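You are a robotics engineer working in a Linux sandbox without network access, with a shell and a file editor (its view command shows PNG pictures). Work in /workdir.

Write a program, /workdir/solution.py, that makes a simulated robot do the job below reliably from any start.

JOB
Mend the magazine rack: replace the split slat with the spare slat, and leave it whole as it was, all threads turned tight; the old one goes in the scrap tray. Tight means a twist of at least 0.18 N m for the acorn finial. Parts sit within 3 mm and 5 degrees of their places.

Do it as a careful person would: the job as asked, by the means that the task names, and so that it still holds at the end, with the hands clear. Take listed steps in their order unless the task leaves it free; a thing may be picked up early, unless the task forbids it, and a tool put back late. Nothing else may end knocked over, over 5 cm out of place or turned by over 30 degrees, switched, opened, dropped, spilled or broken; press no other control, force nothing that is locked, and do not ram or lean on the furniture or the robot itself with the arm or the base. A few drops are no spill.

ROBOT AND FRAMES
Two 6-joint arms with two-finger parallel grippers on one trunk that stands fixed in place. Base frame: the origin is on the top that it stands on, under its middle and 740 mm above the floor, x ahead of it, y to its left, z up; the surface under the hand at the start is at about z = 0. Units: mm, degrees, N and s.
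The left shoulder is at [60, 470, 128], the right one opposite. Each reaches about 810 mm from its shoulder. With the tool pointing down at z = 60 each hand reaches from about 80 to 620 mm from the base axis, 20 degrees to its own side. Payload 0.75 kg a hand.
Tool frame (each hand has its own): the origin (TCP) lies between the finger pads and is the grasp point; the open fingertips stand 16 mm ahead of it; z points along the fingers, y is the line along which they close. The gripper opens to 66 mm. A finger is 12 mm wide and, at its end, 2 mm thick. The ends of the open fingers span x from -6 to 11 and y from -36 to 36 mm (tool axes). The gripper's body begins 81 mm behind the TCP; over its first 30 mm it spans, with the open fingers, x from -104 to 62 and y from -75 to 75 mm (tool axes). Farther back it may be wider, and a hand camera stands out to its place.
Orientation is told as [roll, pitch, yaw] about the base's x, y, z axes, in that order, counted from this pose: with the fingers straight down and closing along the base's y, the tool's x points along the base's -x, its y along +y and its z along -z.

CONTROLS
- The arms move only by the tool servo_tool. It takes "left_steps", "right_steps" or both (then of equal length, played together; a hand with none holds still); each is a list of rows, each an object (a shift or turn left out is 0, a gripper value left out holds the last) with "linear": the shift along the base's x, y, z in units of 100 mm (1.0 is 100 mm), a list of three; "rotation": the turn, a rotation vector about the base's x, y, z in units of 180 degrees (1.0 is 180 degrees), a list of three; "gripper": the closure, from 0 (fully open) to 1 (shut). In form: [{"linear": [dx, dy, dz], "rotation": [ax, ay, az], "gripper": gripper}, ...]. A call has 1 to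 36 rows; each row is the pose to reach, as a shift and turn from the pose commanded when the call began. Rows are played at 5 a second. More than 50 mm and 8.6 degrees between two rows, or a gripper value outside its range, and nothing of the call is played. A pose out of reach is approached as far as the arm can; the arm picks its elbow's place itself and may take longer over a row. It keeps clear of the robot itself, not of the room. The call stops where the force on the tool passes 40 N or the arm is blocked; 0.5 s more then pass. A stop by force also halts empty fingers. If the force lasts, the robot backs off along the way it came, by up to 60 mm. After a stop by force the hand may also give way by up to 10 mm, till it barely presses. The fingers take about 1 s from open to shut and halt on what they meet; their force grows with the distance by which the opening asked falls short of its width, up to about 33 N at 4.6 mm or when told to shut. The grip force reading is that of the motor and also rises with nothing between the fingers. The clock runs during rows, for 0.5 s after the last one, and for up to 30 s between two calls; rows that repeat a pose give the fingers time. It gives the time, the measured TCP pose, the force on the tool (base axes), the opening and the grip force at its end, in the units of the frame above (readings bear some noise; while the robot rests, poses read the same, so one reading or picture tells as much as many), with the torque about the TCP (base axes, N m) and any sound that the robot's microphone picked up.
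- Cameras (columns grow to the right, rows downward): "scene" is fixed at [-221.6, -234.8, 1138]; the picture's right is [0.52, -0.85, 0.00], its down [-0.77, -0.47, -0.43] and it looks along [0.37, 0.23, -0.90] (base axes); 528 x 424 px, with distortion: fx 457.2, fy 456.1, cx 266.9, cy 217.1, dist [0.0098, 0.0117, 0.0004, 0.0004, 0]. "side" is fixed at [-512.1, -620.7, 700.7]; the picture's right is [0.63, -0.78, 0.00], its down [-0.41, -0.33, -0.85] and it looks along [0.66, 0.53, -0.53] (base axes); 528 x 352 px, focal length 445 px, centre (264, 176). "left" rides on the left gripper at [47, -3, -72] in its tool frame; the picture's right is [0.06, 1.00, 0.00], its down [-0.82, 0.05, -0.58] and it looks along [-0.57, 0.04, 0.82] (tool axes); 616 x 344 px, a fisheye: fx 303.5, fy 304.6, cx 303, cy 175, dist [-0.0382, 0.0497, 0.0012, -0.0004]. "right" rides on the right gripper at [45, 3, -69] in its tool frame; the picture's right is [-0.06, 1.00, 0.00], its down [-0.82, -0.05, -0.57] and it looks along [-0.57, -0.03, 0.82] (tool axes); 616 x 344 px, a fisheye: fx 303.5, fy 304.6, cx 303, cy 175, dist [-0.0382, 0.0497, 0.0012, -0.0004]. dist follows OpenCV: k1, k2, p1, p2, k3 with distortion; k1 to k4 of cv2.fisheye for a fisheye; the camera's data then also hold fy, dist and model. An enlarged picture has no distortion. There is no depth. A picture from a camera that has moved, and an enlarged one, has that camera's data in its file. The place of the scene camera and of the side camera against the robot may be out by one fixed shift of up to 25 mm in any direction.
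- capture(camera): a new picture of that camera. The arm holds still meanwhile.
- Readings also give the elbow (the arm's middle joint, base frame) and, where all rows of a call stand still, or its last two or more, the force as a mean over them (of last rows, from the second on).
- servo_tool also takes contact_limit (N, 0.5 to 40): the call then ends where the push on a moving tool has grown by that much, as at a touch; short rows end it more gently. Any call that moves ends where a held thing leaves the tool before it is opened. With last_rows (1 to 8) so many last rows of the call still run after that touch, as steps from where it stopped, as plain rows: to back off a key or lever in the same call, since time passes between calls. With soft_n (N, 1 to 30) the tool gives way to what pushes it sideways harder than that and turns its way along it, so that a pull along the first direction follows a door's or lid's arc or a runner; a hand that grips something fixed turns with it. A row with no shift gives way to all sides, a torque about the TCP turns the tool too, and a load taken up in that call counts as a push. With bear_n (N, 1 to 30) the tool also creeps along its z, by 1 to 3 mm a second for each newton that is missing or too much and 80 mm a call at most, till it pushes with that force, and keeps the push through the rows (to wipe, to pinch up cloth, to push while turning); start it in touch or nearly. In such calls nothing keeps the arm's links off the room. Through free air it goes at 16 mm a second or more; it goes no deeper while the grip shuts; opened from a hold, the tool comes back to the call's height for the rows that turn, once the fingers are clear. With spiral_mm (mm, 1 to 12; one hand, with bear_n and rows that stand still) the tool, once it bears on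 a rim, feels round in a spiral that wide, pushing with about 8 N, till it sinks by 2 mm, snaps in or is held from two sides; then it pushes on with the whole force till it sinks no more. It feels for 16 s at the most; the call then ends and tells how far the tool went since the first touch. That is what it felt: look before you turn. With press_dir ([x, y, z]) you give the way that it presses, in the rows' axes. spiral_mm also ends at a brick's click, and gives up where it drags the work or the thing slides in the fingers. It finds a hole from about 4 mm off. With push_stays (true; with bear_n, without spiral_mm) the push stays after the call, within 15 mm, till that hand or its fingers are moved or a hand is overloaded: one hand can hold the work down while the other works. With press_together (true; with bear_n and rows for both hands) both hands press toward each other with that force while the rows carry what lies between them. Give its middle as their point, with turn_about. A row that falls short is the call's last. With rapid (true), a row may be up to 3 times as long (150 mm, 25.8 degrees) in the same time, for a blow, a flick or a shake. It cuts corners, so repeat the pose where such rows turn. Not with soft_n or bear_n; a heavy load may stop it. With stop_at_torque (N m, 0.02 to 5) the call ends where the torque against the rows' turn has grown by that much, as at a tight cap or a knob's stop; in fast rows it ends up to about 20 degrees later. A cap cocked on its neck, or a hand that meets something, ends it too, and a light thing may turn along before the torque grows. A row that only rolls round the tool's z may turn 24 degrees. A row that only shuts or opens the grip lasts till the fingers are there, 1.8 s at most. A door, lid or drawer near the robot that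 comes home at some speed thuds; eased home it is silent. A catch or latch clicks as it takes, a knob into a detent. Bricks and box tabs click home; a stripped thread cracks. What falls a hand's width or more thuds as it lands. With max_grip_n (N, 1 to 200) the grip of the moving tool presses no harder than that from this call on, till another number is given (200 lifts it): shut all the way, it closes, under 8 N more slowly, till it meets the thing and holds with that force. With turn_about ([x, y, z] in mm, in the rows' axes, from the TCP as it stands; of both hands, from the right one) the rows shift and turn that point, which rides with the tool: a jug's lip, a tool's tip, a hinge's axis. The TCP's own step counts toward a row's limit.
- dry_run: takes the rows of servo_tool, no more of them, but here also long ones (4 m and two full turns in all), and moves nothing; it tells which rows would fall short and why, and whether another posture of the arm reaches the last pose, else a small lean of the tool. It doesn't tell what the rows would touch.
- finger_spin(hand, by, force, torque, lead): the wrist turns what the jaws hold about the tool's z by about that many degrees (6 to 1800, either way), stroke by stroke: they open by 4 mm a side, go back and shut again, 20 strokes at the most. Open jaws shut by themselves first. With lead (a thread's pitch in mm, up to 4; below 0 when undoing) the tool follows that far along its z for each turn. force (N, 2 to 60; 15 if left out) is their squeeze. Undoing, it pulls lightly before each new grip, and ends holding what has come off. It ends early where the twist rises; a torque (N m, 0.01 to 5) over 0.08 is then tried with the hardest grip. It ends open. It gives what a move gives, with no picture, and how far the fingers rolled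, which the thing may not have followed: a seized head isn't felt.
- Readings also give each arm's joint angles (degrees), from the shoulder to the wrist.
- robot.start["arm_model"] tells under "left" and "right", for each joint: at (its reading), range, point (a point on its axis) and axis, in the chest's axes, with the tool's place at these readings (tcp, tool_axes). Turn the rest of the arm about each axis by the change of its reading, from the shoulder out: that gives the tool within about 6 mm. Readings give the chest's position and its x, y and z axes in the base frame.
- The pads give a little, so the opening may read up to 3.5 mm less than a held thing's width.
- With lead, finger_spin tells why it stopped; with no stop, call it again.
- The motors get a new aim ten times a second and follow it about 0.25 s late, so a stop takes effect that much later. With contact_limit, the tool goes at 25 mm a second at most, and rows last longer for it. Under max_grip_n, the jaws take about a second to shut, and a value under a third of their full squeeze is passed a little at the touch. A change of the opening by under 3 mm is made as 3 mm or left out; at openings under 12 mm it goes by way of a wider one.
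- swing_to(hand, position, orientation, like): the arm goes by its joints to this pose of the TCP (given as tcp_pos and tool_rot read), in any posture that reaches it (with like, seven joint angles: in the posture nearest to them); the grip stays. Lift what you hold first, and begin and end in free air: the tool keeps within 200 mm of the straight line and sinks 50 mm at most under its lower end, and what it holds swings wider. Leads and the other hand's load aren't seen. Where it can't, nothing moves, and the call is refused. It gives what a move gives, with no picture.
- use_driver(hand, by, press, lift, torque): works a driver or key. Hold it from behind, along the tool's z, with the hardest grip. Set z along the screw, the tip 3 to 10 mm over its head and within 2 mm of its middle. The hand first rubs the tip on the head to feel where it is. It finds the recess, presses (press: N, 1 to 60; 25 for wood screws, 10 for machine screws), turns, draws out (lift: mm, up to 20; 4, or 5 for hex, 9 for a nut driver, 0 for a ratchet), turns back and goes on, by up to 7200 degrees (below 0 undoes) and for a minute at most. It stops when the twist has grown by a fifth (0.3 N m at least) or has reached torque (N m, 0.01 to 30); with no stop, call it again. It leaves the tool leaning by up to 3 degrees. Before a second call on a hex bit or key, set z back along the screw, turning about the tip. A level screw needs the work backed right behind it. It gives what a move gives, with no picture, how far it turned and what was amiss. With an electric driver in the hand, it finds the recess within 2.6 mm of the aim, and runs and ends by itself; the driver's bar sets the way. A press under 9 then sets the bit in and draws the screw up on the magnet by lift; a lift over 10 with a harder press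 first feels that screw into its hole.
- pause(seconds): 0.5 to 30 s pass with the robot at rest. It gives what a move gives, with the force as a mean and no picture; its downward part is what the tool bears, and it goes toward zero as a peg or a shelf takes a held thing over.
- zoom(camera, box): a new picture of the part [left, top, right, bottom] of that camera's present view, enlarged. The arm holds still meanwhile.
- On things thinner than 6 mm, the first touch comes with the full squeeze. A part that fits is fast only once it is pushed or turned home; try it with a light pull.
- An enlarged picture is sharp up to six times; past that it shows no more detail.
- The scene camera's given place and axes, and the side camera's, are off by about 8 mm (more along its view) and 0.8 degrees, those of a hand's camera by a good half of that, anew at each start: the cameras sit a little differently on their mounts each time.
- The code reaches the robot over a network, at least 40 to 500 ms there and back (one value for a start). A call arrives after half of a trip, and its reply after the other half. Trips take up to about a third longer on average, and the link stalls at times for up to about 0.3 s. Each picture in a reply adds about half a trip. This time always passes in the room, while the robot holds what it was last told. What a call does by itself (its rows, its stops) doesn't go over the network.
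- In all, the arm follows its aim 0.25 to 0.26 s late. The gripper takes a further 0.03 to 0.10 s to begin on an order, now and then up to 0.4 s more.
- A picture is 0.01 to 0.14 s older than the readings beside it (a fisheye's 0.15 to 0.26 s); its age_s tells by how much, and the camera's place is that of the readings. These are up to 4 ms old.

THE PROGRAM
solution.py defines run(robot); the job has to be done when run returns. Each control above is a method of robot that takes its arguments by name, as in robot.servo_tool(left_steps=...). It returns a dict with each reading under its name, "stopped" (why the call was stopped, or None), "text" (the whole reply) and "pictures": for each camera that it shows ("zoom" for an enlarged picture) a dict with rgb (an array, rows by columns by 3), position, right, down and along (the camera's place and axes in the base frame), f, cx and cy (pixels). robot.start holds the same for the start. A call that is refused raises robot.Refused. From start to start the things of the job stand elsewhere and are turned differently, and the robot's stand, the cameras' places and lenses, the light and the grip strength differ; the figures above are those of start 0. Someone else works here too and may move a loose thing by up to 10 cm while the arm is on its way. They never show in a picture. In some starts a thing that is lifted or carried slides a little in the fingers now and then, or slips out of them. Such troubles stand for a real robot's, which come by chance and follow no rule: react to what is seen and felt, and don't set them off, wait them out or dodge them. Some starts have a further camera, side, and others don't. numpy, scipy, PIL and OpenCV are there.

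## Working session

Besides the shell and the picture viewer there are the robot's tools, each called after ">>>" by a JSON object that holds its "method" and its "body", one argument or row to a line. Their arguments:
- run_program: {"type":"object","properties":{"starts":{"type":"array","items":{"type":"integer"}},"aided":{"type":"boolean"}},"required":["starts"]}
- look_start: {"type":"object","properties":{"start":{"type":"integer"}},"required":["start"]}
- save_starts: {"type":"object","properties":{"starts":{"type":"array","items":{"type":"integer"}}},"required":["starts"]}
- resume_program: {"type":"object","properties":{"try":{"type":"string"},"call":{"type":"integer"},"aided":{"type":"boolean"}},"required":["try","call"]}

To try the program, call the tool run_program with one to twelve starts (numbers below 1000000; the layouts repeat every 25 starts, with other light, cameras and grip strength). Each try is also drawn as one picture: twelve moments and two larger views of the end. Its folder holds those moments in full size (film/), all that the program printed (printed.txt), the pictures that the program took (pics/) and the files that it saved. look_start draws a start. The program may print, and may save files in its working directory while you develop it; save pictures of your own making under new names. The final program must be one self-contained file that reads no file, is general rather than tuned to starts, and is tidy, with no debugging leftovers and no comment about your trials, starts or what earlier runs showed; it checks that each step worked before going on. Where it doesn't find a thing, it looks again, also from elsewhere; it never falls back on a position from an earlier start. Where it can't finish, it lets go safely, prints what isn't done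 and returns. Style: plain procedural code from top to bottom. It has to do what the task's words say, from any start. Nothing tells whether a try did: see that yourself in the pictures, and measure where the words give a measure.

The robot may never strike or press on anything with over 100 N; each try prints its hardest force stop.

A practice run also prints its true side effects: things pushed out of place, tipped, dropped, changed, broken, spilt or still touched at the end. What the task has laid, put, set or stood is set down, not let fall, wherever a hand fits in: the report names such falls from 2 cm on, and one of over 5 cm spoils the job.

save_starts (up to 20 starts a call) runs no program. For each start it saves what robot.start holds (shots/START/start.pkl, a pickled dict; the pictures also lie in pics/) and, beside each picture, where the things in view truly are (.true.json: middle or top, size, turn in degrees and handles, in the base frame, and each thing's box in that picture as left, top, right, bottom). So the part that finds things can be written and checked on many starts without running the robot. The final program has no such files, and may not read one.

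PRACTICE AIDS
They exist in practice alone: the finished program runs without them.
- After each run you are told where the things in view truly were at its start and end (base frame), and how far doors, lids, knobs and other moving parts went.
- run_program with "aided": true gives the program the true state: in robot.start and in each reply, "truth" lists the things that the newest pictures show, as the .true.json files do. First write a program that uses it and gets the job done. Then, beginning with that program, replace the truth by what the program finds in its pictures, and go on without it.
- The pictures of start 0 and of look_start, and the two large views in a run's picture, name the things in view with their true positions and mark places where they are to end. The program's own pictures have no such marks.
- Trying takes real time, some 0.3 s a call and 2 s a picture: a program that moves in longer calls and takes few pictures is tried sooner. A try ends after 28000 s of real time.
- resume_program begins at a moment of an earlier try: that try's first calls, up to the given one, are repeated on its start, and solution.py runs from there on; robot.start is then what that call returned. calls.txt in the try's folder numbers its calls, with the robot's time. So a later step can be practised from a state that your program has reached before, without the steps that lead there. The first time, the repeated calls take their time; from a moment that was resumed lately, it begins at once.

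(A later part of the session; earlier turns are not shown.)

```bash
cd /workdir && cat src/f_find.py src/g_room.py
```

```text
# ---------------------------------------------------------------- finding things

BENCH = np.array([[-40.0, -560.0], [600.0, 560.0]])
# For each stuff, the least and the most brightness, redness and yellowness against the lit bench.
COLOUR_RANGES = {WALNUT: [(-2.0, 0.14, 0.08), (-0.15, 0.48, 0.8)], ASH: [(-0.75, -0.02, 0.11), (0.6, 0.24, 0.8)],
                 RED: [(-2.0, 0.45, -0.3), (0.6, 2.0, 0.4)], PAPER: [(0.08, -0.2, -0.3), (1.0, 0.05, -0.03)]}
# How much of its outline has to show, and how strongly its colour, before a thing counts as found.
LEAST_SHARE = {"slat": 0.35, "rail": 0.4, "finial": 0.4, "tray": 0.45, "rack": 0.4, "leaflet": 0.5}
LEAST_CONTRAST = {"slat": 0.6, "rail": 0.6, "finial": 0.5, "tray": 0.6, "rack": 0.2, "leaflet": 0.2}
CELL = 4.0


def bench_grid(low, high, spacing):
    xs, ys = (np.arange(first, last, spacing) for first, last in zip(low, high))
    return np.stack([*np.meshgrid(xs, ys, indexing="ij"), np.zeros((len(xs), len(ys)))], -1)


def look_up(world, picture, image, points):
    """What image (one value a pixel of the newest picture) holds at these points; not a number outside it."""
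    points = carry(inverse(located(world, "picture")), points)
    pixels = project(picture, points)
    return np.where(inside(picture, pixels) & (points[..., 2] > 0), sample(image, pixels), np.nan)


def against_bench(world, picture):
    smooth = cv2.GaussianBlur(shades(picture), (0, 0), 0.7)
    points = bench_grid((0, -450), (500, 450), 10).reshape(-1, 3)
    bench = np.column_stack([look_up(world, picture, smooth[..., k].copy(), points) for k in range(3)])
    bench = bench[np.isfinite(bench[:, 0])]
    bench = bench if len(bench) > 100 else smooth.reshape(-1, 3)
    return smooth - np.median(bench[bench[:, 0] >= np.median(bench[:, 0])], 0)


def likeness(world, picture, name):
    """How much each pixel looks like the stuff of name; not a number where another thing or a finger shows."""
    stuff = PATCHES[kind(name)][0]
    low, high = np.array(COLOUR_RANGES[stuff])
    relative = against_bench(world, picture)
    if stuff == ASH:  # Pale wood loses its colour in strong light.
        relative += np.clip(relative[..., :1], 0, 0.5) * (0, 0.15, 0.3)
    image = np.clip(np.minimum(relative - low, high - relative) / (0.25, 0.1, 0.1) + 0.5, 0, 1).prod(-1).astype(np.float32)
    covers = [(other, BULK[kind(other)]) for other in world["shapes"] if other != name]
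    for other, part in covers + [(hand, part) for hand in HANDS for part in shape_of(world, hand)[:6]]:
        points = carry(inverse(located(world, "picture")) @ located(world, other), edge_points([part], 8))
        points = points[points[:, 2] > 0.3 * np.linalg.norm(points, axis=1)]
        if len(points) > 2:
            cv2.fillConvexPoly(image, cv2.convexHull(project(picture, points).astype(np.int32)), np.nan)
    return image


def probes(name):
    """Points just inside the patches of name and around them, with weights that measure the contrast."""
    points, weights = [], []
    for frame, width, length in PATCHES[kind(name)][1]:
        for gap, weight in ((0, 1.0), (22, -0.8)):
            corners = np.array([(1, 1, 0), (1, -1, 0), (-1, -1, 0), (-1, 1, 0)]) * [width + gap, length + gap, 0]
            ring = np.vstack([np.linspace(first, last, int(np.linalg.norm(last - first) / 25) + 2, endpoint=False)
                              for first, last in zip(corners, np.roll(corners, 1, 0))])
            points.append(carry(frame, ring))
            weights.append(np.full(len(ring), weight / len(ring)))
    return np.vstack(points), np.concatenate(weights) / (len(weights) / 2)


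def likely_places(world, picture, image, name):
    """The places on the bench where name stands out most in its likeness, best first."""
    yaws = {"finial": [0], "rack": range(-45, 46, 3), "leaflet": range(-60, 61, 2)}.get(kind(name), range(-90, 90, 2))
    points, weights = probes(name)
    border = int(np.linalg.norm(points[:, :2], axis=1).max() / CELL) + 2
    grid = bench_grid(BENCH[0] - border * CELL, BENCH[1] + border * CELL, CELL)
    heights = np.round((points[:, 2] + STANDS_AT[kind(name)]) / 4) * 4
    layers = {z: np.nan_to_num(look_up(world, picture, image, grid + Z * z)) for z in set(heights)}
    rows, columns = np.array(grid.shape[:2]) - 2 * border
    scores = np.zeros((len(yaws), rows, columns), np.float32)
    for score, yaw in zip(scores, yaws):
        cells = np.round(points @ turn(Z * yaw).T / CELL).astype(int) + border
        for (row, column, _), z, weight in zip(cells, heights, weights):
            score += np.float32(weight) * layers[z][row:row + rows, column:column + columns]
    best, places = scores.max(0), []
    while best.max() > 0.2 and len(places) < 4:
        row, column = np.unravel_index(best.argmax(), best.shape)
        x, y, _ = grid[border + row, border + column]
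        places.append(upright(x, y, 0, yaws[scores[:, row, column].argmax()]))
        cv2.circle(best, (int(column), int(row)), 10, 0, -1)
    return places


def contrast(world, picture, image, name):
    points, weights = probes(name)
    return np.nan_to_num(look_up(world, picture, image, carry(located(world, name), points))) @ weights


def slid_along(world, picture, image, name):
    """How far a bar lies along its own length from where it is thought to be."""
    if kind(name) not in BARS:
        return 0.0
    _, length, height = BULK[kind(name)]["ends"].max((0, 1))
    ys, slides = np.arange(-320, 321, 2.0), np.arange(-140, 141, 2.0)
    line = look_up(world, picture, image, carry(located(world, name), np.outer(ys, Y) + Z * (height - 1.5)))
    scores = (np.abs(ys - slides[:, None]) < length) @ np.nan_to_num(line - 0.35) - 0.02 * np.abs(slides)
    return slides[scores.argmax()]


def spot(world, picture, name):
    """Searches the whole newest picture for name, which stands somewhere on the bench."""
    world["shapes"].pop(name, None)
    shape = rack_solids(**world["built"]) if name == "rack" else SHAPES[kind(name)]
    image, least = likeness(world, picture, name), LEAST_SHARE[kind(name)]
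    for place in likely_places(world, picture, image, name):
        if name in world["frames"] and kind(name) in BARS and place[:3, 1] @ located(world, name)[:3, 1] < 0:
            place = place @ spin(Z * 180)
        for _ in range(2):
            trial = dict(world, frames=dict(world["frames"]), parent=dict(world["parent"]), cover=world["cover"].copy())
            stand(trial, name, place, 25 if name == "rack" else 12, 2.5)
            share = sight(trial, picture, name, shape, least=least - 0.1, spacing=4.0)
            slide = slid_along(trial, picture, image, name)
            place = located(trial, name) @ shift(y=slide)
            log('   place', name, place[:2, 3], heading(place), slide, contrast(trial, picture, image, name))
            if not share or abs(slide) < 8:
                break
        if share >= least and abs(slide) < 12 and contrast(trial, picture, image, name) > LEAST_CONTRAST[kind(name)]:
            world.update(trial)
            world["shapes"][name] = shape
            return True
    return False


def still_there(world, picture, name):
    """Whether the newest picture shows name about where it was; its place is then improved."""
    if not sight(world, picture, name, least=LEAST_SHARE[kind(name)] - 0.05):
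        return False
    image = likeness(world, picture, name)
    log('   there', name, slid_along(world, picture, image, name), contrast(world, picture, image, name))
    return abs(slid_along(world, picture, image, name)) < 12 and contrast(world, picture, image, name) > 0.15


def stand(world, name, place, slip, twist):
    """Notes that name stands on the bench, about at this place."""
    place = upright(*place[:2, 3], STANDS_AT[kind(name)], heading(place))
    define(world, name, place, (slip, slip, 0.2, 0.1, 0.1, 0 if kind(name) == "finial" else twist))


# ---------------------------------------------------------------- where there is room

FIXTURES = [lathed([(45, 0), (45, 400)], ROBOT, 8)] + [
    part for side in (-1, 1) for part in placed(
        [lathed([(105, 0), (105, 25)], ROBOT, 12), lathed([(75, 0), (75, 170)], ROBOT, 12)], shift(60, side * 470))]
WORK_AREA = np.array([[20.0, -480.0], [500.0, 460.0]])
RACK_FOOT = edge_points([block((-14, DEPTH + 14), (-150, 150), (0, 30), WALNUT)], 10)
LEAN, GRIP_SPARE = 15.0, 24.0


def obstacles(world, *without):
    return FIXTURES + [placed([BULK[kind(name)]], located(world, name))[0] for name in world["shapes"]
                       if name not in without and world["parent"][name] is None]


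def room(solids, frames, points):
    """How far the points, carried by each of the frames, stay from all of the solids."""
    points = (np.einsum("...ij,nj->...ni", frames[..., :3, :3], points) + frames[..., None, :3, 3]).astype(np.float32)
    return np.min([(points @ planes[:, :3].T + planes[:, 3]).max(-1).min(-1)
                   for planes in (part["planes"].astype(np.float32) for part in solids)], 0)


def hand_points(opening):
    fingers = finger_solids(opening)[:6]
    return np.vstack([edge_points(HAND_BODY, 25), np.unique(edge_points(fingers, 30).round(), axis=0)])


def grip_on(name, hand, along=12.0):
    """The tool's pose in the frame of a part; on a bar the wrist leans toward the hand's own side."""
    if kind(name) == "finial":
        return tool_pose(Z * GRIP_HEIGHT["finial"], 90)
    return tool_pose((0, SIDE[hand] * along, GRIP_HEIGHT[kind(name)]), -90 * SIDE[hand], LEAN)


def ease(world, hand, name, tools, solids):
    """The least of the hand's room and the arm's leeway, at these poses and on the way down to them."""
    above = tools.copy()
    above[..., 2, 3] = CARRY_HEIGHT
    return np.min([room(solids, tools, hand_points(WIDTH[kind(name)] + GRIP_SPARE)),
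                   10 + leeway(world, hand, tools), 10 + leeway(world, hand, above)], 0)


def choose_grip(world, hand, name):
    """How to take a part from the bench: its frame, turned by its symmetry, and the grip's place along it."""
    yaws = range(0, 360, 30) if kind(name) == "finial" else (0, 180)
    alongs = (12,) if kind(name) == "finial" else (12, 0, -12, 22, -22, 45, -45, 70, -70, 95, -95)
    options = [(located(world, name) @ spin(Z * yaw), along) for along in alongs for yaw in yaws]
    tools = np.array([frame @ grip_on(name, hand, along) for frame, along in options])
    scores = np.minimum(ease(world, hand, name, tools, obstacles(world, name)), 18)
    scores -= [0.02 * abs(along - 12) + 4 * (abs(along) > 25) for _, along in options]
    scores -= np.resize([0, 2 * (kind(name) in BARS)], len(options))
    scores -= 0.002 * np.abs(wrist_places(world, hand, tools)[2])
    if scores.max() < 0:
        raise RuntimeError(f"there is no room to take the {name} with the {hand} hand")
    return options[scores.argmax()]


def parking_place(world, hand, name, keep_free=()):
    """A free place on the bench where the hand can set its part down and take it again."""
    solids = obstacles(world) + list(keep_free)
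    grid = bench_grid(*WORK_AREA, 12.0).reshape(-1, 3) + Z * STANDS_AT[kind(name)]
    frames = np.array([upright(*point, yaw) for yaw in range(0, 360, 90) for point in grid])
    grips = (inverse(world["frames"][name]), grip_on(name, hand))
    frames = frames[np.min([leeway(world, hand, frames @ grip) for grip in grips], 0) > 10]
    points = edge_points([BULK[kind(name)]], 25)
    corners = np.einsum("fij,nj->fni", frames[:, :2, :3], points) + frames[:, None, :2, 3]
    frames = frames[np.all((corners > WORK_AREA[0] - 15) & (corners < WORK_AREA[1]), axis=(1, 2))]
    gaps = room(solids, frames, points)
    frames, gaps = frames[gaps > 20], gaps[gaps > 20]
    if len(frames) == 0:
        raise RuntimeError(f"there is no room to set the {name} down")
    scores = np.min([np.minimum(gaps, 42) - 18] + [ease(world, hand, name, frames @ grip, solids) for grip in grips], 0)
    tools = frames @ grips[0]
    scores -= 0.01 * np.linalg.norm(tools[:, :3, 3] - (380, SIDE[hand] * 320, 0), axis=1)
    scores -= 0.03 * np.abs(wrapped(np.degrees(np.arctan2(frames[:, 1, 0], frames[:, 0, 0]))))
    return frames[scores.argmax()]


def tray_place(world, hand, name):
    frames = np.array([located(world, "tray") @ upright(x, 0, TRAY_FLOOR + STANDS_AT["slat"], yaw)
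                       for yaw in (0, 180) for x in (0, 8, -8, 16, -16, 24, -24)])
    scores = np.minimum(ease(world, hand, name, frames @ inverse(world["frames"][name]), obstacles(world, "tray")), 25)
    return frames[scores.argmax()]


def viewpoint(hand):
    """From where, in the rack's frame, this hand watches the other one's work."""
    return tool_pose((60, SIDE[hand] * 215, 250), -108 * SIDE[hand], 25)


def rack_grip(hand):
    return tool_pose((DEPTH, SIDE[hand] * 12, RAIL_TOP - 3), -90 * SIDE[hand], LEAN)


def working_leeway(world, racks):
    """How well both arms reach the side of the rack that comes apart."""
    return np.min([leeway(world, hand, racks @ tool) for hand in HANDS for tool in (
        slat_seat(0) @ grip_on("slat", hand, 0), shift(z=CARRY_HEIGHT) @ grip_on("slat", hand), viewpoint(hand),
        tool_pose((0, SIDE[hand] * POST_Y, CARRY_HEIGHT), 0))], 0)


def crowding(gaps):
    return 40 * np.exp(-np.maximum(gaps, -30) / 8)


def working_places(world, *without):
    """The best places for the rack to be worked on, each with its merit."""
    grid = bench_grid((170, -100), (231, 101), 4.0).reshape(-1, 3)
    racks = np.array([upright(*point, yaw) for point in grid for yaw in range(-20, 21, 4)])
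    reach_left = working_leeway(world, racks)
    racks, reach_left = racks[reach_left > 2], reach_left[reach_left > 2]
    merits = 0.6 * np.minimum(reach_left, 20) - 0.3 * np.degrees(np.abs(racks[:, 1, 0]))
    merits -= crowding(room(obstacles(world, "rack", *without), racks, RACK_FOOT))
    return [(racks[k], merits[k]) for k in np.argsort(-merits)[:40]]


def home_places(world):
    """Where the rack stood, and places close by in case something is in the way there now."""
    return [(located(world, "home") @ shift(x, y), -np.hypot(x, y) - 40 * (x != 0 or y != 0))
            for x in range(-30, 31, 15) for y in range(-30, 31, 15)]


def plan_slide(world, goals, *without):
    """The best way to slide the rack to one of the goals: the room that it leaves, the hand, and its stops."""
    first, solids = located(world, "rack"), obstacles(world, "rack", *without)
    plans = []
    for goal, merit in goals:
        for corner in (between(first, goal, 0.5), upright(first[0, 3], goal[1, 3], 0, heading(goal)),
                       upright(goal[0, 3], first[1, 3], 0, heading(first))):
            way = np.array([between(*leg, share) for leg in ((first, corner), (corner, goal)) for share in (0.3, 0.6, 1)])
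            length = np.linalg.norm(np.diff([first[:3, 3], corner[:3, 3], goal[:3, 3]], axis=0), axis=1).sum()
            gaps = room(solids, way, RACK_FOOT)
            for hand in HANDS:
                reach_left = leeway(world, hand, np.array([first, corner, goal]) @ rack_grip(hand)).min()
                worth = merit - crowding(gaps).mean() - 0.02 * length + 0.3 * min(reach_left, 15) - 100 * (reach_left < 0)
                plans.append((worth, gaps.min(), hand, [corner, goal]))
    return max(plans, key=lambda plan: plan[0])[1:]
```

```bash
cd /workdir && cat src/h_skills.py
```

```text
# ---------------------------------------------------------------- looking with the hands

# Places (as for the left hand), yaws and leans from which a hand's camera overlooks the bench.
LOOKOUTS = [((330, 330, 320), -150, 0), ((360, 170, 330), -195, 0), ((190, 400, 320), -20, 15), ((230, 190, 330), 50, 10),
            ((330, 200, 330), -45, 10)]


def other_hand(hand):
    return HANDS[hand == "left"]


def look(world, camera, *names, points=None, least=0.33):
    """Takes a picture and fits the named things to it. Tells for each of them whether it is there."""
    picture = snap(world, camera, points)
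    return [sight(world, picture, name, least=least) > 0 for name in names]


def rest(world, hand):
    tool = tool_pose((250, SIDE[hand] * 400, 340), -40 * SIDE[hand])
    if np.linalg.norm(located(world, hand)[:3, 3] - tool[:3, 3]) > 30:
        travel(world, hand, tool, within=15)


def lookouts(world, name):
    """The cameras to search with, and the hands' poses for it; first those near the last place of name."""
    fixed = [(camera, None) for camera in world["lens"] if camera not in HANDS]
    views = [(hand, tool_pose((x, SIDE[hand] * y, z), SIDE[hand] * yaw, lean))
             for (x, y, z), yaw, lean in LOOKOUTS for hand in HANDS]
    if name in world["frames"]:
        last = at_height(located(world, name), 340)[:3, 3]
        near = [(hand, tool_pose(last - 70 * turn(Z * yaw) @ X, yaw)) for hand in HANDS for yaw in range(0, 360, 90)]
        near = sorted((view for view in near if leeway(world, *view) > 5), key=lambda view: -leeway(world, *view))
        views = near[:3] + sorted(views, key=lambda view: -SIDE[view[0]] * last[1])
    return fixed + views if name in ("rack", "leaflet") else views + fixed


def find(world, name):
    """Searches the bench for name, from one place after another."""
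    for camera, tool in lookouts(world, name):
        if tool is not None:
            rest(world, other_hand(camera))
            travel(world, camera, tool, within=15)
        picture = snap(world, camera)
        for landmark in ("rack", "leaflet"):
            if landmark != name and landmark in world["shapes"]:
                sight(world, picture, landmark, least=0.45)
        if spot(world, picture, name):
            return
    raise RuntimeError(f"the {name} was not found")


def see_loose(world, hand, name):
    """Looks at a thing on the bench, which someone may have moved. Tells whether it is in the picture."""
    picture = snap(world, hand)
    return still_there(world, picture, name) or spot(world, picture, name)


def jostled(world, amount=1.0):
    loosen(world, "rack", ON_BENCH * amount * (1.5, 1.5, 0, 0, 0, 0.5))


def rebuild(world, **changes):
    world["built"].update(changes)
    world["shapes"]["rack"] = rack_solids(**world["built"])


def see_rack(world, hand):
    """Looks at the rack, which may have been nudged."""
    for amount in (0, 4, 12):
        jostled(world, amount)
        if all(look(world, hand, "rack")):
            return
    raise RuntimeError("the rack is not where it was")


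def see_held(world, hand, name):
    """Looks how the part lies in the fingers now."""
    for amount in (1, 4):
        loosen(world, name, amount * np.array([0, 1.5, 1.5, 2, 0, 0]))
        if all(look(world, hand, name, least=0.3)):
            return


def calibrate(world, hand):
    """Learns the errors of an arm and its camera from views of its own fingers and of the rack."""
    side, seen = SIDE[hand], 0
    regain_command(world, hand)
    sight_fingers(world, snap(world, hand), hand)
    for (x, y, z), yaw, lean in (((170, 300, 340), 110, 15), ((210, 200, 330), 130, 5), ((110, 170, 320), 90, 15),
                                 ((130, 260, 330), 80, 0)):
        view = located(world, "rack") @ tool_pose((x, side * y, z), -side * yaw, lean)
        travel(world, hand, within_reach(world, hand, view), within=10)
        picture = snap(world, hand)
        sight_fingers(world, picture, hand)
        seen += sight(world, picture, "rack") > 0
    if seen < 2:
        raise RuntimeError(f"the {hand} camera does not make out the rack")


def blemishes(world, picture):
    """For each slat, how red the reddest spot on its inner face is and how dark its darkest streak."""
    ys, zs = np.arange(-100, 101, 1.5), np.arange(-6, 6.1, 1.0)
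    rack = relation(world, "picture", "rack")[0]
    smooth = cv2.GaussianBlur(shades(picture), (0, 0), 1.5)
    covers = placed(world["shapes"]["rack"], rack) + [
        part for hand in HANDS for part in placed(shape_of(world, hand)[:6], relation(world, "picture", hand)[0])]
    result = np.zeros((6, 2))
    for level in range(6):
        points = carry(rack @ slat_seat(level), [(6, y, z) for y in ys for z in zs])
        pixels = project(picture, points)
        shown = inside(picture, pixels) & (cast(covers, unit(points))[0] > np.linalg.norm(points, axis=1) - 1)
        if shown.sum() > 200:
            values = sample(smooth, pixels[shown])
            values -= np.median(values, 0)
            result[level] = np.sort(values[:, 1])[-12], -np.sort(values[:, 0])[40]
    return result


def split_level(world):
    """Which slat is the split one, counted from the lowest."""
    face = [(6, y, z) for y in (-110, 110) for z in (SLAT_FLOOR, POST_TOP)]
    for hand, y, yaw in (("right", -80, 160), ("left", 80, -160), ("right", -20, 175)):
        rest(world, other_hand(hand))
        travel(world, hand, within_reach(world, hand, located(world, "rack") @ tool_pose((140, y, 300), yaw)), within=8)
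        see_rack(world, hand)
        marks = blemishes(world, snap(world, hand, carry(located(world, "rack"), face)))
        log('MARKS', marks.T)
        scores = marks @ (1, 0.2)
        if np.diff(np.sort(scores))[-1] > 0.15:
            return int(scores.argmax())
    raise RuntimeError("no slat looks split")


# ---------------------------------------------------------------- taking and letting go

def close_on(world, hand, name):
    """Shuts the fingers. If they hold the part, it lies squarely between them and moves with them."""
    set_grip(world, hand, 0)
    if not holds(world, hand, name):
        return False
    if kind(name) == "finial":
        yaw = heading(inverse(located(world, name)) @ located(world, hand) @ inverse(grip_on(name, hand)))
        world["frames"][name] = world["frames"][name] @ spin(Z * yaw)
    hang(world, name, hand)
    frame = world["frames"][name]
    frame = spin(np.degrees(np.cross(frame[:3, 0], Y * np.sign(frame[1, 0])))) @ frame
    frame[1, 3] = 0
    force_onto(world, name, frame, np.array([0, 1, 1, 1, 0, 0]), (0.2, 0.5, 0.5, 0.3, 0.4, 0.2))
    return True


def open_for(world, hand, name):
    set_grip(world, hand, WIDTH[kind(name)] + GRIP_SPARE)


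def let_go(world, hand, name):
    """Opens the fingers and draws them up, clear of the part."""
    open_for(world, hand, name)
    reach(world, hand, raised(located(world, hand), 55), step=15, within=6)


def tool_for(world, name, frame):
    """The pose of the holding hand that brings its part to frame."""
    return frame @ inverse(world["frames"][name])


def come_down_on(world, hand, name, grip):
    """Lowers the open fingers around a part on the bench, as long as it stays where it was."""
    planned = located(world, name)
    travel(world, hand, raised(planned @ grip, 90), within=5)
    for height in (35, 0, None):
        if not see_loose(world, hand, name):
            return False
        if kind(name) == "finial":
            world["frames"][name][:3, :3] = planned[:3, :3]
        moved = offset(planned, located(world, name))
        if np.linalg.norm(moved[:3]) > (4 if height is None else 15) or abs(moved[5]) > 8:
            return False
        planned = located(world, name)
        if height is not None:
            reach(world, hand, raised(planned @ grip, height), step=12, within=2)
        loosen(world, name, ON_BENCH * (1, 2, 0, 0, 0, 0.5 * (kind(name) in BARS)))
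    return True


def take_from_bench(world, hand, name):
    """Grips a part that stands on the bench and lifts it. Gives how far along it the grip lies."""
    for _ in range(5):
        if name not in world["shapes"]:
            set_grip(world, hand, FULL_OPENING)
            find(world, name)
        if np.linalg.norm((located(world, other_hand(hand)) - located(world, name))[:2, 3]) < 330:
            rest(world, other_hand(hand))
        frame, along = choose_grip(world, hand, name)
        stand(world, name, frame, 6, 3)
        open_for(world, hand, name)
        if come_down_on(world, hand, name, grip_on(name, hand, along)) and close_on(world, hand, name):
            reach(world, hand, raised(located(world, hand), 40), step=8, within=6)
            see_held(world, hand, name)
            return along
        let_go(world, hand, name)
    raise RuntimeError(f"the {name} could not be picked up")


def set_down(world, hand, name, frame):
    """Carries the part to frame, lowers it until it rests, and lets go."""
    travel(world, hand, tool_for(world, name, raised(frame, 70)), within=5)
    see_held(world, hand, name)
    reach(world, hand, tool_for(world, name, raised(frame, 14)), step=12, within=3)
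    move(world, hand, tool_for(world, name, raised(frame, -4)), step=3, free=False)
    place = located(world, name)
    define(world, name, upright(*place[:2, 3], frame[2, 3], heading(place)), (2, 3, 0.3, 0.1, 0.1, kind(name) in BARS))
    let_go(world, hand, name)


def park(world, hand, name, keep_free=()):
    set_down(world, hand, name, parking_place(world, hand, name, keep_free))
    if not see_loose(world, hand, name):
        find(world, name)


# ---------------------------------------------------------------- sliding the rack

MOST_LEAD = np.array([26, 26, 0, 0, 0, 6])


def drag(world, hand, goal, within):
    """Draws the held rack to the goal in short steps. The arm gives, so its aim is led by what it trails."""
    first, grip = located(world, "rack"), relation(world, "rack", hand)[0]
    count, lead, held = strides(first, goal, 20, 3), np.zeros(6), grip
    for k in range(1, count + 12):
        aim = between(first, goal, min(k / count, 1)) @ shift(DEPTH)
        if move(world, hand, nudged(aim, lead) @ shift(-DEPTH) @ grip, step=8, swing=2, free=False):
            raise RuntimeError("the rack does not slide")
        rail = located(world, hand) @ inverse(held) @ shift(DEPTH, 0, RAIL_TOP)
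        stand(world, "rack", upright(*rail[:3, 3], heading(rail)) @ shift(-DEPTH), 3, 1.5)
        if k >= count:
            see_rack(world, hand)
            held = relation(world, "rack", hand)[0]
        miss = offset(located(world, "rack") @ shift(DEPTH), aim) * ON_BENCH
        log('drag', k, count, 'miss', miss[[0, 1, 5]], 'lead', lead[[0, 1, 5]])
        size = np.linalg.norm(miss * (1, 1, 0, 0, 0, 3))
        if k >= count and size < within:
            return
        lead = np.clip(lead + miss * (0.6 + 1.5 / max(size, 1.5)), -MOST_LEAD, MOST_LEAD)


def slide_rack(world, hand, stops, within):
    """Holds the rack by its fixed rail and slides it over the bench through the stops."""
    grip = rack_grip(hand)
    rest(world, other_hand(hand))
    set_grip(world, hand, FULL_OPENING)
    travel(world, hand, raised(located(world, "rack") @ grip, 45), within=3)
    see_rack(world, hand)
    reach(world, hand, located(world, "rack") @ grip, step=12, within=2)
    see_rack(world, hand)
    if "home" not in world["frames"]:
        define(world, "home", np.eye(4), np.zeros(6), "rack")
        hang(world, "home", None)
    set_grip(world, hand, 0)
    if not holds(world, hand, "rail"):
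        raise RuntimeError("the rack could not be gripped")
    jostled(world)
    see_rack(world, hand)
    drag(world, hand, stops[0], 12)
    drag(world, hand, stops[1], within)
    move(world, hand, located(world, hand), free=False)
    let_go(world, hand, "rail")
    jostled(world)
    see_rack(world, hand)
    log('SLID', offset(stops[1], located(world, "rack")))


# ---------------------------------------------------------------- the rail and the slats

def mounted(world, name, seat, doubts):
    define(world, name, seat, doubts, "rack")
    world["shapes"][name] = SHAPES[kind(name)]


def take_bar(world, hand, name, seat, **left_over):
    """Draws the rail or the uppermost slat straight up and out of the rack."""
    grip = seat @ grip_on(name, hand)
    rest(world, other_hand(hand))
    open_for(world, hand, name)
    travel(world, hand, located(world, "rack") @ raised(grip, 40), within=3)
    see_rack(world, hand)
    reach(world, hand, located(world, "rack") @ grip, step=12, within=1.5)
    see_rack(world, hand)
    mounted(world, name, seat, (0.5, 0.8, 0.3, 0.1, 0.4, 0.2))
    if not close_on(world, hand, name):
        raise RuntimeError(f"the {name} could not be gripped")
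    rebuild(world, **left_over)
    stopped = move(world, hand, raised(located(world, hand), STUD_TOP + 25 - seat[2, 3]), step=6, free=False)
    if stopped:
        raise RuntimeError(f"the {name} does not come out: {stopped}")
    jostled(world)
    see_rack(world, hand)


def watch(world, hand, name, near, doubts):
    """Sees, from the other hand and then from the holding one, how the part stands to the rack."""
    jostled(world, 0.7)
    for amount in (1, 3):
        loosen(world, name, amount * np.array(doubts))
        seen = [look(world, other_hand(hand), "rack", name, points=points, least=0.28)[1]
                for points in (None, carry(located(world, "rack"), near))]
        if any(seen):
            break
    look(world, hand, "rack", name, least=0.28)
    if kind(name) in BARS:
        look(world, hand, "rack", name, points=carry(located(world, "rack"), near), least=0.28)


def misfit(world, name, seat):
    """How far the ends of the held part lie from where they are in its seat, in the rack's axes."""
    ends = np.array([-Y, Y]) * SLAT_END * (kind(name) in BARS)
    return carry(relation(world, "rack", name)[0], ends) - carry(seat, ends)


def rock_down(world, hand, name, drop):
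    """Lowers the part while the wrist sways a little, so that it slips in wherever it meets a rim."""
    tool, rack = located(world, hand), located(world, "rack")
    wrist = carry(tool, -Z * HAND_LENGTH)
    count = 6 * int(np.ceil(drop / 4.2))
    stops = []
    for k in range(1, count + 1):
        sway = 0.6 * np.sin(k * np.pi / 3) * rack[:3, 0]
        if kind(name) == "finial":
            sway = 0.6 * sway + 0.35 * np.sin(k * np.pi / 6) * rack[:3, 1]
        stops.append(raised(spin(sway, wrist) @ tool, -drop * k / count))
    move(world, hand, *stops, free=False)


def enter(world, hand, name, seat, rim, depth):
    """Brings the part over its seat and feeds it in, past the height rim where it would catch."""
    other = other_hand(hand)
    rise = rim + STANDS_AT[kind(name)] - seat[2, 3]
    y = seat[1, 3] if kind(name) == "finial" else SIDE[other] * 125
    near = [(x, y + dy, rim + dz) for x in (-20, 20) for dy in (-30, 30) for dz in (-15, 40)]

    def aim(height):
        return tool_for(world, name, located(world, "rack") @ raised(seat, rise + height))

    set_grip(world, other, FULL_OPENING)
    travel(world, other, located(world, "rack") @ viewpoint(other), within=8)
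    travel(world, hand, aim(25), within=3)
    watch(world, hand, name, near, (0.1, 3, 2.5, 3, 0.5, 0.2))
    for attempt in range(6):
        for _ in range(4):
            reach(world, hand, aim(6), step=8, within=0.7, tries=4)
            watch(world, hand, name, near, (0.05, 0.7, 0.7, 0.7, 0.2, 0.1))
            miss = misfit(world, name, seat)
            log('HOVER', miss.ravel() - [0, 0, rise] * 2, doubt_of(world, 'rack', name))
            if np.abs(miss[:, :2]).max() < 1.1 and np.ptp(miss[:, 2]) < 3:
                break
        rock_down(world, hand, name, miss[:, 2].mean() - rise + depth)
        watch(world, hand, name, near, (0.2, 1, 3, 2.5, 0.5, 0.3))
        miss = misfit(world, name, seat)
        log('DOWN', miss.ravel() - [0, 0, rise] * 2)
        if miss[:, 2].max() < rise - 2.8:
            return
        reach(world, hand, raised(located(world, hand), 20), step=5, within=4)
        watch(world, hand, name, near, (0.2, 1.5, 2.5, 2.5, 0.5, 0.3))
    raise RuntimeError(f"the {name} does not go into its place")


def fit_bar(world, hand, name, seat, rim, **built):
    """Feeds a slat into its grooves, or the rail onto its studs, and lowers it home."""
    enter(world, hand, name, seat, rim, 12)
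    for _ in range(3):
        move(world, hand, tool_for(world, name, located(world, "rack") @ raised(seat, -2.5)), step=4, free=False)
        loosen(world, name, (0.2, 1, 2, 1.5, 0.5, 0.3))
        jostled(world)
        for camera in (other_hand(hand), hand):
            look(world, camera, "rack", name, least=0.25)
        miss = misfit(world, name, seat)
        log('HOME', miss.ravel())
        if miss[:, 2].mean() < 2:
            break
    else:
        raise RuntimeError(f"the {name} does not go home")
    lose_track(world, name)
    rebuild(world, **built)
    let_go(world, hand, name)
    jostled(world)
    see_rack(world, hand)


# ---------------------------------------------------------------- the finials

STROKE, TIGHT_TWIST = 150.0, 0.33


def finial_seat(hand):
    return shift(0, SIDE[hand] * POST_Y, RAIL_TOP)


def finial_gap(world, hand, name):
    """Centres the open fingers on the finial that stands on its stud. Gives how high it stands over the rail."""
    roll(world, hand, -wrist_angle(world, hand))
    jostled(world)
    see_rack(world, hand)
    loosen(world, name, (0, 0, 2, 0, 0, 0))
    look(world, hand, name, least=0.25)
    place = carry(located(world, name), Z * GRIP_HEIGHT["finial"])
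    reach(world, hand, tool_pose(place, heading(located(world, hand) @ FINGERS_DOWN_4)), step=10, within=1.5)
    log('GAP', world["frames"][name][2, 3] - RAIL_TOP)
    return world["frames"][name][2, 3] - RAIL_TOP


def regrip(world, hand, name, angle):
    roll(world, hand, angle - wrist_angle(world, hand))
    set_grip(world, hand, 0)
    if not holds(world, hand, name):
        raise RuntimeError(f"the {name} could not be gripped")


def unscrew(world, hand, name):
    """Turns the finial off its stud, stroke by stroke, and lifts it."""
    rest(world, other_hand(hand))
    open_for(world, hand, name)
    travel(world, hand, located(world, "rack") @ finial_seat(hand) @ tool_pose(Z * 70, -90 * SIDE[hand]), within=3)
    see_rack(world, hand)
    rebuild(world, finials=tuple(side for side in world["built"]["finials"] if side != SIDE[hand]))
    mounted(world, name, finial_seat(hand), (0.2, 0.2, 0.3, 0.1, 0.1, 0))
    reach(world, hand, located(world, name) @ tool_pose(Z * GRIP_HEIGHT["finial"], -90 * SIDE[hand]), step=10, within=1.5)
    gap = 0.0
    for _ in range(6):
        for _ in range(3):
            regrip(world, hand, name, -STROKE)
            roll(world, hand, 2 * STROKE)
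            open_for(world, hand, name)
        before, gap = gap, finial_gap(world, hand, name)
        if min(before, gap) < 4.2 or not close_on(world, hand, name):
            continue
        reach(world, hand, raised(located(world, hand), 30), step=4, within=5)
        jostled(world)
        see_rack(world, hand)
        see_held(world, hand, name)
        return
    raise RuntimeError(f"the {name} does not come undone")


def tighten(world, hand):
    """Turns on in small steps while the twist grows. Tells whether the finial has come tight."""
    twists = []
    while len(twists) < 14 and max(twists, default=0) < TIGHT_TWIST:
        roll(world, hand, -3, step=1)
        twists.append(-np.dot(world["reading"][hand + "_wrist_torque"], located(world, hand)[:3, 2]))
    log('TWISTS', np.array(twists))
    return twists[-1] >= TIGHT_TWIST or np.median(twists[-7:]) > 0.25


def screw_on(world, hand, name):
    """Sets the finial on its stud and turns it down, stroke by stroke, until it is tight."""
    enter(world, hand, name, finial_seat(hand) @ spin(-Z * 90), STUD_TOP, 7)
    mounted(world, name, raised(finial_seat(hand), 5), (0.2, 0.2, 1.5, 0.1, 0.1, 0))
    for stroke in range(16):
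        stopped = roll(world, hand, -STROKE - wrist_angle(world, hand), step=12, stop_at_torque=0.12)
        log('STROKE', stroke, wrist_angle(world, hand), world["reading"][hand + "_wrist_torque"], stopped)
        open_for(world, hand, name)
        if stopped or stroke % 2 == 0:
            gap = finial_gap(world, hand, name)
        if stopped and gap < 2:
            regrip(world, hand, name, 30)
            tight = tighten(world, hand)
            open_for(world, hand, name)
            if tight:
                break
        regrip(world, hand, name, STROKE)
    else:
        raise RuntimeError(f"the {name} does not come tight")
    lose_track(world, name)
    rebuild(world, finials=world["built"]["finials"] + (SIDE[hand],))
    let_go(world, hand, name)
```

```bash
cd /workdir && cat src/i_job.py; cat ed.py; cat dev.py; cat dev_solution.py; ls runs | tail -20
```

```text
# ---------------------------------------------------------------- the job

RAIL_SEAT = shift(z=POST_TOP + 8)


def survey(world):
    find(world, "rack")
    find(world, "leaflet")
    for hand in HANDS:
        calibrate(world, hand)
        rest(world, hand)
    find(world, "tray")
    find(world, "spare slat")
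    world["split"] = split_level(world)


def bring_rack_into_reach(world):
    gap, hand, stops = plan_slide(world, working_places(world))
    if gap < 15:
        wider, _, way = plan_slide(world, working_places(world, "spare slat"), "spare slat")
        if wider > gap + 6:
            take_from_bench(world, "right", "spare slat")
            park(world, "right", "spare slat", [placed([BULK["rack"]], stop)[0] for stop in way])
            gap, hand, stops = plan_slide(world, working_places(world))
    log('PLAN', gap, hand, [(stop[:2, 3], heading(stop)) for stop in stops])
    slide_rack(world, hand, stops, 4)


def remove_finial(world, hand):
    unscrew(world, hand, hand + " finial")
    park(world, hand, hand + " finial")


def remove_rail(world):
    take_bar(world, "left", "top rail", RAIL_SEAT, rail=False)
    park(world, "left", "top rail")


def remove_slat(world, level):
    take_bar(world, "left", f"level {level} slat", slat_seat(level), slats=level)
    park(world, "left", f"level {level} slat")


def scrap_slat(world, level):
    take_bar(world, "left", "split slat", slat_seat(level), slats=level)
    travel(world, "left", tool_for(world, "split slat", raised(tray_place(world, "left", "split slat"), 200)), within=8)
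    loosen(world, "tray", ON_BENCH * (3, 3, 0, 0, 0, 1))
    if not see_loose(world, "left", "tray"):
        find(world, "tray")
    set_down(world, "left", "split slat", tray_place(world, "left", "split slat"))


def fit_slat(world, hand, name, level):
    along = take_from_bench(world, hand, name)
    if abs(along) > 25:
        park(world, hand, name)
        take_from_bench(world, hand, name)
    fit_bar(world, hand, name, slat_seat(level), POST_TOP, slats=level + 1)


def fit_rail(world):
    take_from_bench(world, "left", "top rail")
    fit_bar(world, "left", "top rail", RAIL_SEAT, STUD_TOP, rail=True)


def fit_finial(world, hand):
    take_from_bench(world, hand, hand + " finial")
    screw_on(world, hand, hand + " finial")


def put_rack_back(world):
    gap, hand, stops = plan_slide(world, home_places(world))
    log('PLAN', gap, hand, [(stop[:2, 3], heading(stop)) for stop in stops])
    slide_rack(world, hand, stops, 2)
    rest(world, hand)


def mend(world):
    survey(world)
    split = world["split"]
    bring_rack_into_reach(world)
    for hand in HANDS[::-1]:
        remove_finial(world, hand)
    remove_rail(world)
    for level in range(5, split, -1):
        remove_slat(world, level)
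    scrap_slat(world, split)
    fit_slat(world, "right", "spare slat", split)
    for level in range(split + 1, 6):
        fit_slat(world, "left", f"level {level} slat", level)
    fit_rail(world)
    for hand in HANDS:
        fit_finial(world, hand)
    put_rack_back(world)
def sub(f,a,b,c=1):
    f='/workdir/src/'+f if '/' not in f else f
    s=open(f).read(); assert a in s,(f,a); open(f,'w').write(s.replace(a,b,c))
def cut(f,a,b,new):
    f='/workdir/src/'+f if '/' not in f else f
    s=open(f).read(); i=s.index(a); j=s.index(b,i) if b else len(s); open(f,'w').write(s[:i]+new+s[j:])
import json,cv2,numpy as np,glob
from mont import mont
def load(f):
    f=f.replace('.png','')
    d=json.load(open(f+'.json'))
    p={k:(np.array(v,float) if isinstance(v,list) else v) for k,v in d.items()}
    p['rgb']=cv2.imread(f+'.png')[:,:,::-1].copy()
    return p
def src(*names):
    import glob
    g={}
    for f in sorted(glob.glob('/workdir/src/*.py')):
        if not names or f.split('/')[-1][0] in names: exec(compile(open(f).read(),f,'exec'),g)
    return g
def draw(pic,fits,scale=1):
    im=pic['rgb'][:,:,::-1].copy()
    im=cv2.resize(im,None,fx=scale,fy=scale,interpolation=cv2.INTER_CUBIC)
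    for r in fits:
        if 'pixels' not in r: continue
        for p,m in zip(r['pixels'],r.get('match',np.ones(len(r['pixels'])))):
            q=((p+0.5)*scale-0.5)*16
            cv2.circle(im,(int(q[0]),int(q[1])),14,(0,255,0) if m>0.35 else (255,0,255),-1,cv2.LINE_AA,4)
    return im
np.set_printoptions(precision=2,suppress=True,linewidth=200)
import sys; sys.path.insert(0,'/workdir')
import devrun
def run(robot): devrun.drive(robot)
017_start13
018_start0
018_start13
019_start0
020_start1
020_start12
020_start16
020_start17
020_start21
020_start23
020_start4
020_start5
020_start8
020_start9
021_start17
021_start21
021_start4
021_start5
021_start8
021_start9
```

```bash
cd /workdir && for s in 4 9 17; do echo "== $s"; grep -n "there\|place\|STEP" runs/021_start$s/log.txt | tail -42 | cut -c1-150; done
```

```text
== 4
289:   place spare slat [  53.89 -333.65] 101.04043756133217 -28.0 0.9342323195593333
291:   place spare slat [  54.23 -333.33] 101.02140824514777 8.0 0.7469081396071348
295:   there spare slat -4.0 0.7845888060445969
298:   there spare slat 4.0 0.7509732242154245
301:   there spare slat 12.0 0.806582953691787
303:   place spare slat [  54.45 -333.57] 101.08795300953267 -28.0 0.9458525044628634
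305:   place spare slat [  54.25 -333.65] 101.09989105131262 2.0 0.8141898342336599
309:   there spare slat -14.0 0.7840853519451161
311:   place spare slat [  68.63 -330.1 ] 100.94678391790404 -4.0 0.7190276056241531
314:   there spare slat 2.0 0.7957795447025162
317:   there spare slat 10.0 0.7988631513842848
326:   there spare slat 62.0 0.3816551960861454
328:   place spare slat [ 236.56 -298.36] -0.12464401565483937 62.0 0.38194420829845166
330:   place spare slat [ 236.54 -298.15] -0.1307865336130306 8.0 0.46679566743282175
332:   place spare slat [ 236.57 -294.07] -0.12719371493522963 0.0 0.3736026891722129
334:   place spare slat [ 236.53 -298.53] -0.12043593718689895 90.0 0.3873240374601804
336:   place spare slat [ 236.54 -298.24] -0.13075988994092608 8.0 0.46743606432126117
338:   place spare slat [ 236.59 -292.83] -0.14613963630800553 -44.0 0.3074945661310966
340:   place spare slat [ 236.52 -297.14] -0.12368206279167653 4.0 0.4728827126897299
346:   place spare slat [ 238.87 -359.95] -0.13079668988952292 2.0 0.9791520122152109
349:   there spare slat -2.0 0.3289095782316648
353:   there spare slat 0.0 0.48355062191302967
357:   there spare slat 0.0 0.47712179270501315
405:=== STEP 11 fit_slat ('left', 'level 3 slat', 3) call 402 clock 717.0
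409:   there level 3 slat -4.0 0.6537342354852277
412:   there level 3 slat -28.0 0.48579871906683997
414:   place level 3 slat [404.56 111.82] -0.01794376947504881 42.0 0.7129861531249144
416:   place level 3 slat [404.54 111.95] -0.05953400362393141 0.0 0.697825286616213
420:   there level 3 slat 26.0 0.6667262631656531
422:   place level 3 slat [403.79 138.06] -0.11641895121223081 78.0 0.7159505273537854
424:   place level 3 slat [403.83 137.73] -0.14463696056187225 -4.0 0.6369859885388556
428:   there level 3 slat -4.0 0.6469991788406892
431:   there level 3 slat -30.0 0.5416760825623688
433:   place level 3 slat [404.23 110.46] -0.07726406820315673 18.0 0.6830156302366119
435:   place level 3 slat [404.21 109.73] -0.07090128769859583 -2.0 0.6564777040424256
439:   there level 3 slat 22.0 0.6593617405891284
441:   place level 3 slat [403.61 136.26] -0.03393903150344756 40.0 0.7219460493846362
443:   place level 3 slat [403.64 136.12] -0.05081700772594901 -4.0 0.6983889985513928
447:   there level 3 slat -6.0 0.7042859404992599
451:   there level 3 slat -22.0 0.6153101594617163
453:   place level 3 slat [404.39 115.24] -0.04885650577172876 24.0 0.7954760184439903
455:   place level 3 slat [404.35 114.95] -0.07995894270474826 4.0 0.7474869216147524
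== 9
237:   there level 5 slat -2.0 0.6538461538461539
240:=== STEP 7 remove_slat (4,) call 303 clock 606.7
256:   there level 4 slat -6.0 0.5426839193264291
259:=== STEP 8 remove_slat (3,) call 321 clock 640.9
274:   there level 3 slat -2.0 0.6316168766755326
277:=== STEP 9 scrap_slat (2,) call 338 clock 675.4
288:   there tray 0.0 0.16858711020138703
296:=== STEP 10 fit_slat ('right', 'spare slat', 2) call 356 clock 714.0
299:   there spare slat -6.0 0.5761372685196245
303:   there spare slat 0.0 0.6522275713773874
307:   there spare slat 4.0 0.6427953733735755
367:=== STEP 11 fit_slat ('left', 'level 3 slat', 3) call 403 clock 783.3
370:   there level 3 slat 0.0 0.576923076923077
373:   there level 3 slat -4.0 0.6531846522783431
376:   there level 3 slat -8.0 0.5600907545393478
424:=== STEP 12 fit_slat ('left', 'level 4 slat', 4) call 441 clock 842.3
427:   there level 4 slat -2.0 0.5590498229936482
430:   there level 4 slat -8.0 0.48242278130581745
433:   there level 4 slat -66.0 0.5279676087023779
435:   place level 4 slat [403.61  87.2 ] -0.29291862003782976 -4.0 0.558082523626777
437:   place level 4 slat [403.69  86.25] -0.06293692323118281 36.0 0.6447593987355225
439:   place level 4 slat [403.64  87.9 ] -0.2720978282764843 4.0 0.668673106716037
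443:   there level 4 slat 68.0 0.5803629460513967
445:   place level 4 slat [404.15 152.46] -0.33543780409743523 12.0 0.7093383507982182
447:   place level 4 slat [404.18 151.86] -0.35772855700141987 -2.0 0.6352206921169105
451:   there level 4 slat -2.0 0.5598196794843087
454:   there level 4 slat -8.0 0.4921953756218921
457:   there level 4 slat -68.0 0.5335241206133595
459:   place level 4 slat [403.47  86.76] -0.37938714360405146 -6.0 0.6087575105090554
463:   there level 4 slat 60.0 0.6383478350223204
465:   place level 4 slat [404.1  151.73] -0.3875226982010196 -2.0 0.6253703754825086
469:   there level 4 slat -2.0 0.561494234845696
472:   there level 4 slat -8.0 0.5009631228525764
475:   there level 4 slat -68.0 0.5152726347200001
477:   place level 4 slat [403.78  86.26] -0.33204064944861955 10.0 0.6598728229506658
479:   place level 4 slat [403.74  85.26] -0.3553089858715949 -4.0 0.5562500888338455
481:   place level 4 slat [403.79  86.08] -0.272454615751497 46.0 0.5863526571040544
483:   place level 4 slat [403.74  85.11] -0.35543319794243017 -4.0 0.5551877566684899
485:   place level 4 slat [403.79  85.98] -0.30147272034797756 -46.0 0.5413117312503837
487:   place level 4 slat [403.74  85.1 ] -0.35536281877996995 -4.0 0.5552915661452482
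489:   place level 4 slat [403.79  86.06] -0.2896826793372455 -86.0 0.4560053889568037
491:   place level 4 slat [403.74  85.1 ] -0.3541446575572023 -4.0 0.555337560728479
== 17
414:   there level 3 slat -94.0 0.397922695399477
416:   place level 3 slat [333.74 170.55] 0.12485969140073 -106.0 0.24364993431103918
418:   place level 3 slat [333.85 170.26] 0.24763387513618926 -6.0 0.2664451716611018
420:   place level 3 slat [333.87 170.73] 0.18602475142571215 -66.0 0.2912889079978833
422:   place level 3 slat [333.85 170.2 ] 0.24826532272744875 -6.0 0.2666922736053283
424:   place level 3 slat [333.61 183.85] 0.0855578370166207 -140.0 0.1830046206435117
426:   place level 3 slat [333.86 169.24] 0.24396348886655833 -18.0 0.2638666430094208
428:   place level 3 slat [333.92 170.62] 0.25036418229042945 -20.0 0.29154555986707026
430:   place level 3 slat [333.86 170.09] 0.2489654701274816 -6.0 0.26705435405556976
436:   place level 3 slat [331.24 264.28] 0.069215524233448 0.0 0.9895963690883947
439:   there level 3 slat 0.0 0.6572509247523088
442:   there level 3 slat -98.0 0.38500804024247026
444:   place level 3 slat [333.74 167.05] 0.03865234520601345 -116.0 0.3557252146733495
446:   place level 3 slat [333.9  166.42] 0.18322956799905452 -4.0 0.27700353700381064
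448:   place level 3 slat [333.92 169.25] 0.12604634246848057 -60.0 0.22350026477808851
450:   place level 3 slat [333.9  165.82] 0.18384340748083336 -6.0 0.27029445710090494
452:   place level 3 slat [333.66 191.68] 0.015923005002668716 -140.0 0.20745417192005194
454:   place level 3 slat [333.87 166.31] 0.13783527705158483 -28.0 0.27363478019833565
456:   place level 3 slat [333.94 165.79] 0.15673596037378765 -24.0 0.2807651918668014
458:   place level 3 slat [333.91 165.71] 0.1859561092292975 -4.0 0.27996020076366573
464:   place level 3 slat [331.23 264.35] 0.04678568246654038 0.0 0.9937793544144372
467:   there level 3 slat 0.0 0.6473697836582477
470:   there level 3 slat -92.0 0.38996428451859033
472:   place level 3 slat [333.56 173.49] 0.068197469999661 -100.0 0.35324996729972413
474:   place level 3 slat [333.7  172.78] 0.19982988726891293 -6.0 0.2467155748834977
476:   place level 3 slat [333.74 173.55] 0.1624964088722123 -56.0 0.2230837424531973
478:   place level 3 slat [333.7  172.77] 0.20034947012450022 -6.0 0.24663346776595485
480:   place level 3 slat [333.76 172.26] 0.19439092937150654 -18.0 0.2820486056690033
482:   place level 3 slat [333.7  171.85] 0.20255294875975308 -6.0 0.2509201750732385
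484:   place level 3 slat [333.41 179.79] 0.016432446997018634 -140.0 0.1775264092935966
486:   place level 3 slat [333.69 173.26] 0.19491726717051366 -10.0 0.22429020846119296
492:   place level 3 slat [331.33 264.05] 0.02454263014201295 0.0 0.9886470747645946
495:   there level 3 slat 0.0 0.6311006947205616
498:   there level 3 slat -96.0 0.37610369720138037
500:   place level 3 slat [333.44 169.35] -0.019465678906280804 -114.0 0.342320912804168
502:   place level 3 slat [333.54 170.34] 0.0766227237537733 -2.0 0.26467777100893164
504:   place level 3 slat [333.59 170.72] 0.05256333153041007 -68.0 0.2705697569136436
506:   place level 3 slat [333.56 169.2 ] 0.08569707713080896 -4.0 0.2609409886197402
508:   place level 3 slat [333.32 187.54] -0.06358951449591602 -140.0 0.16292863584195194
510:   place level 3 slat [333.54 169.96] 0.06713263822267904 -22.0 0.2720620222389698
512:   place level 3 slat [333.61 168.67] 0.07962546254363526 -26.0 0.2688336426822039
514:   place level 3 slat [333.55 169.78] 0.07964903187539596 -2.0 0.2664585698109407
```

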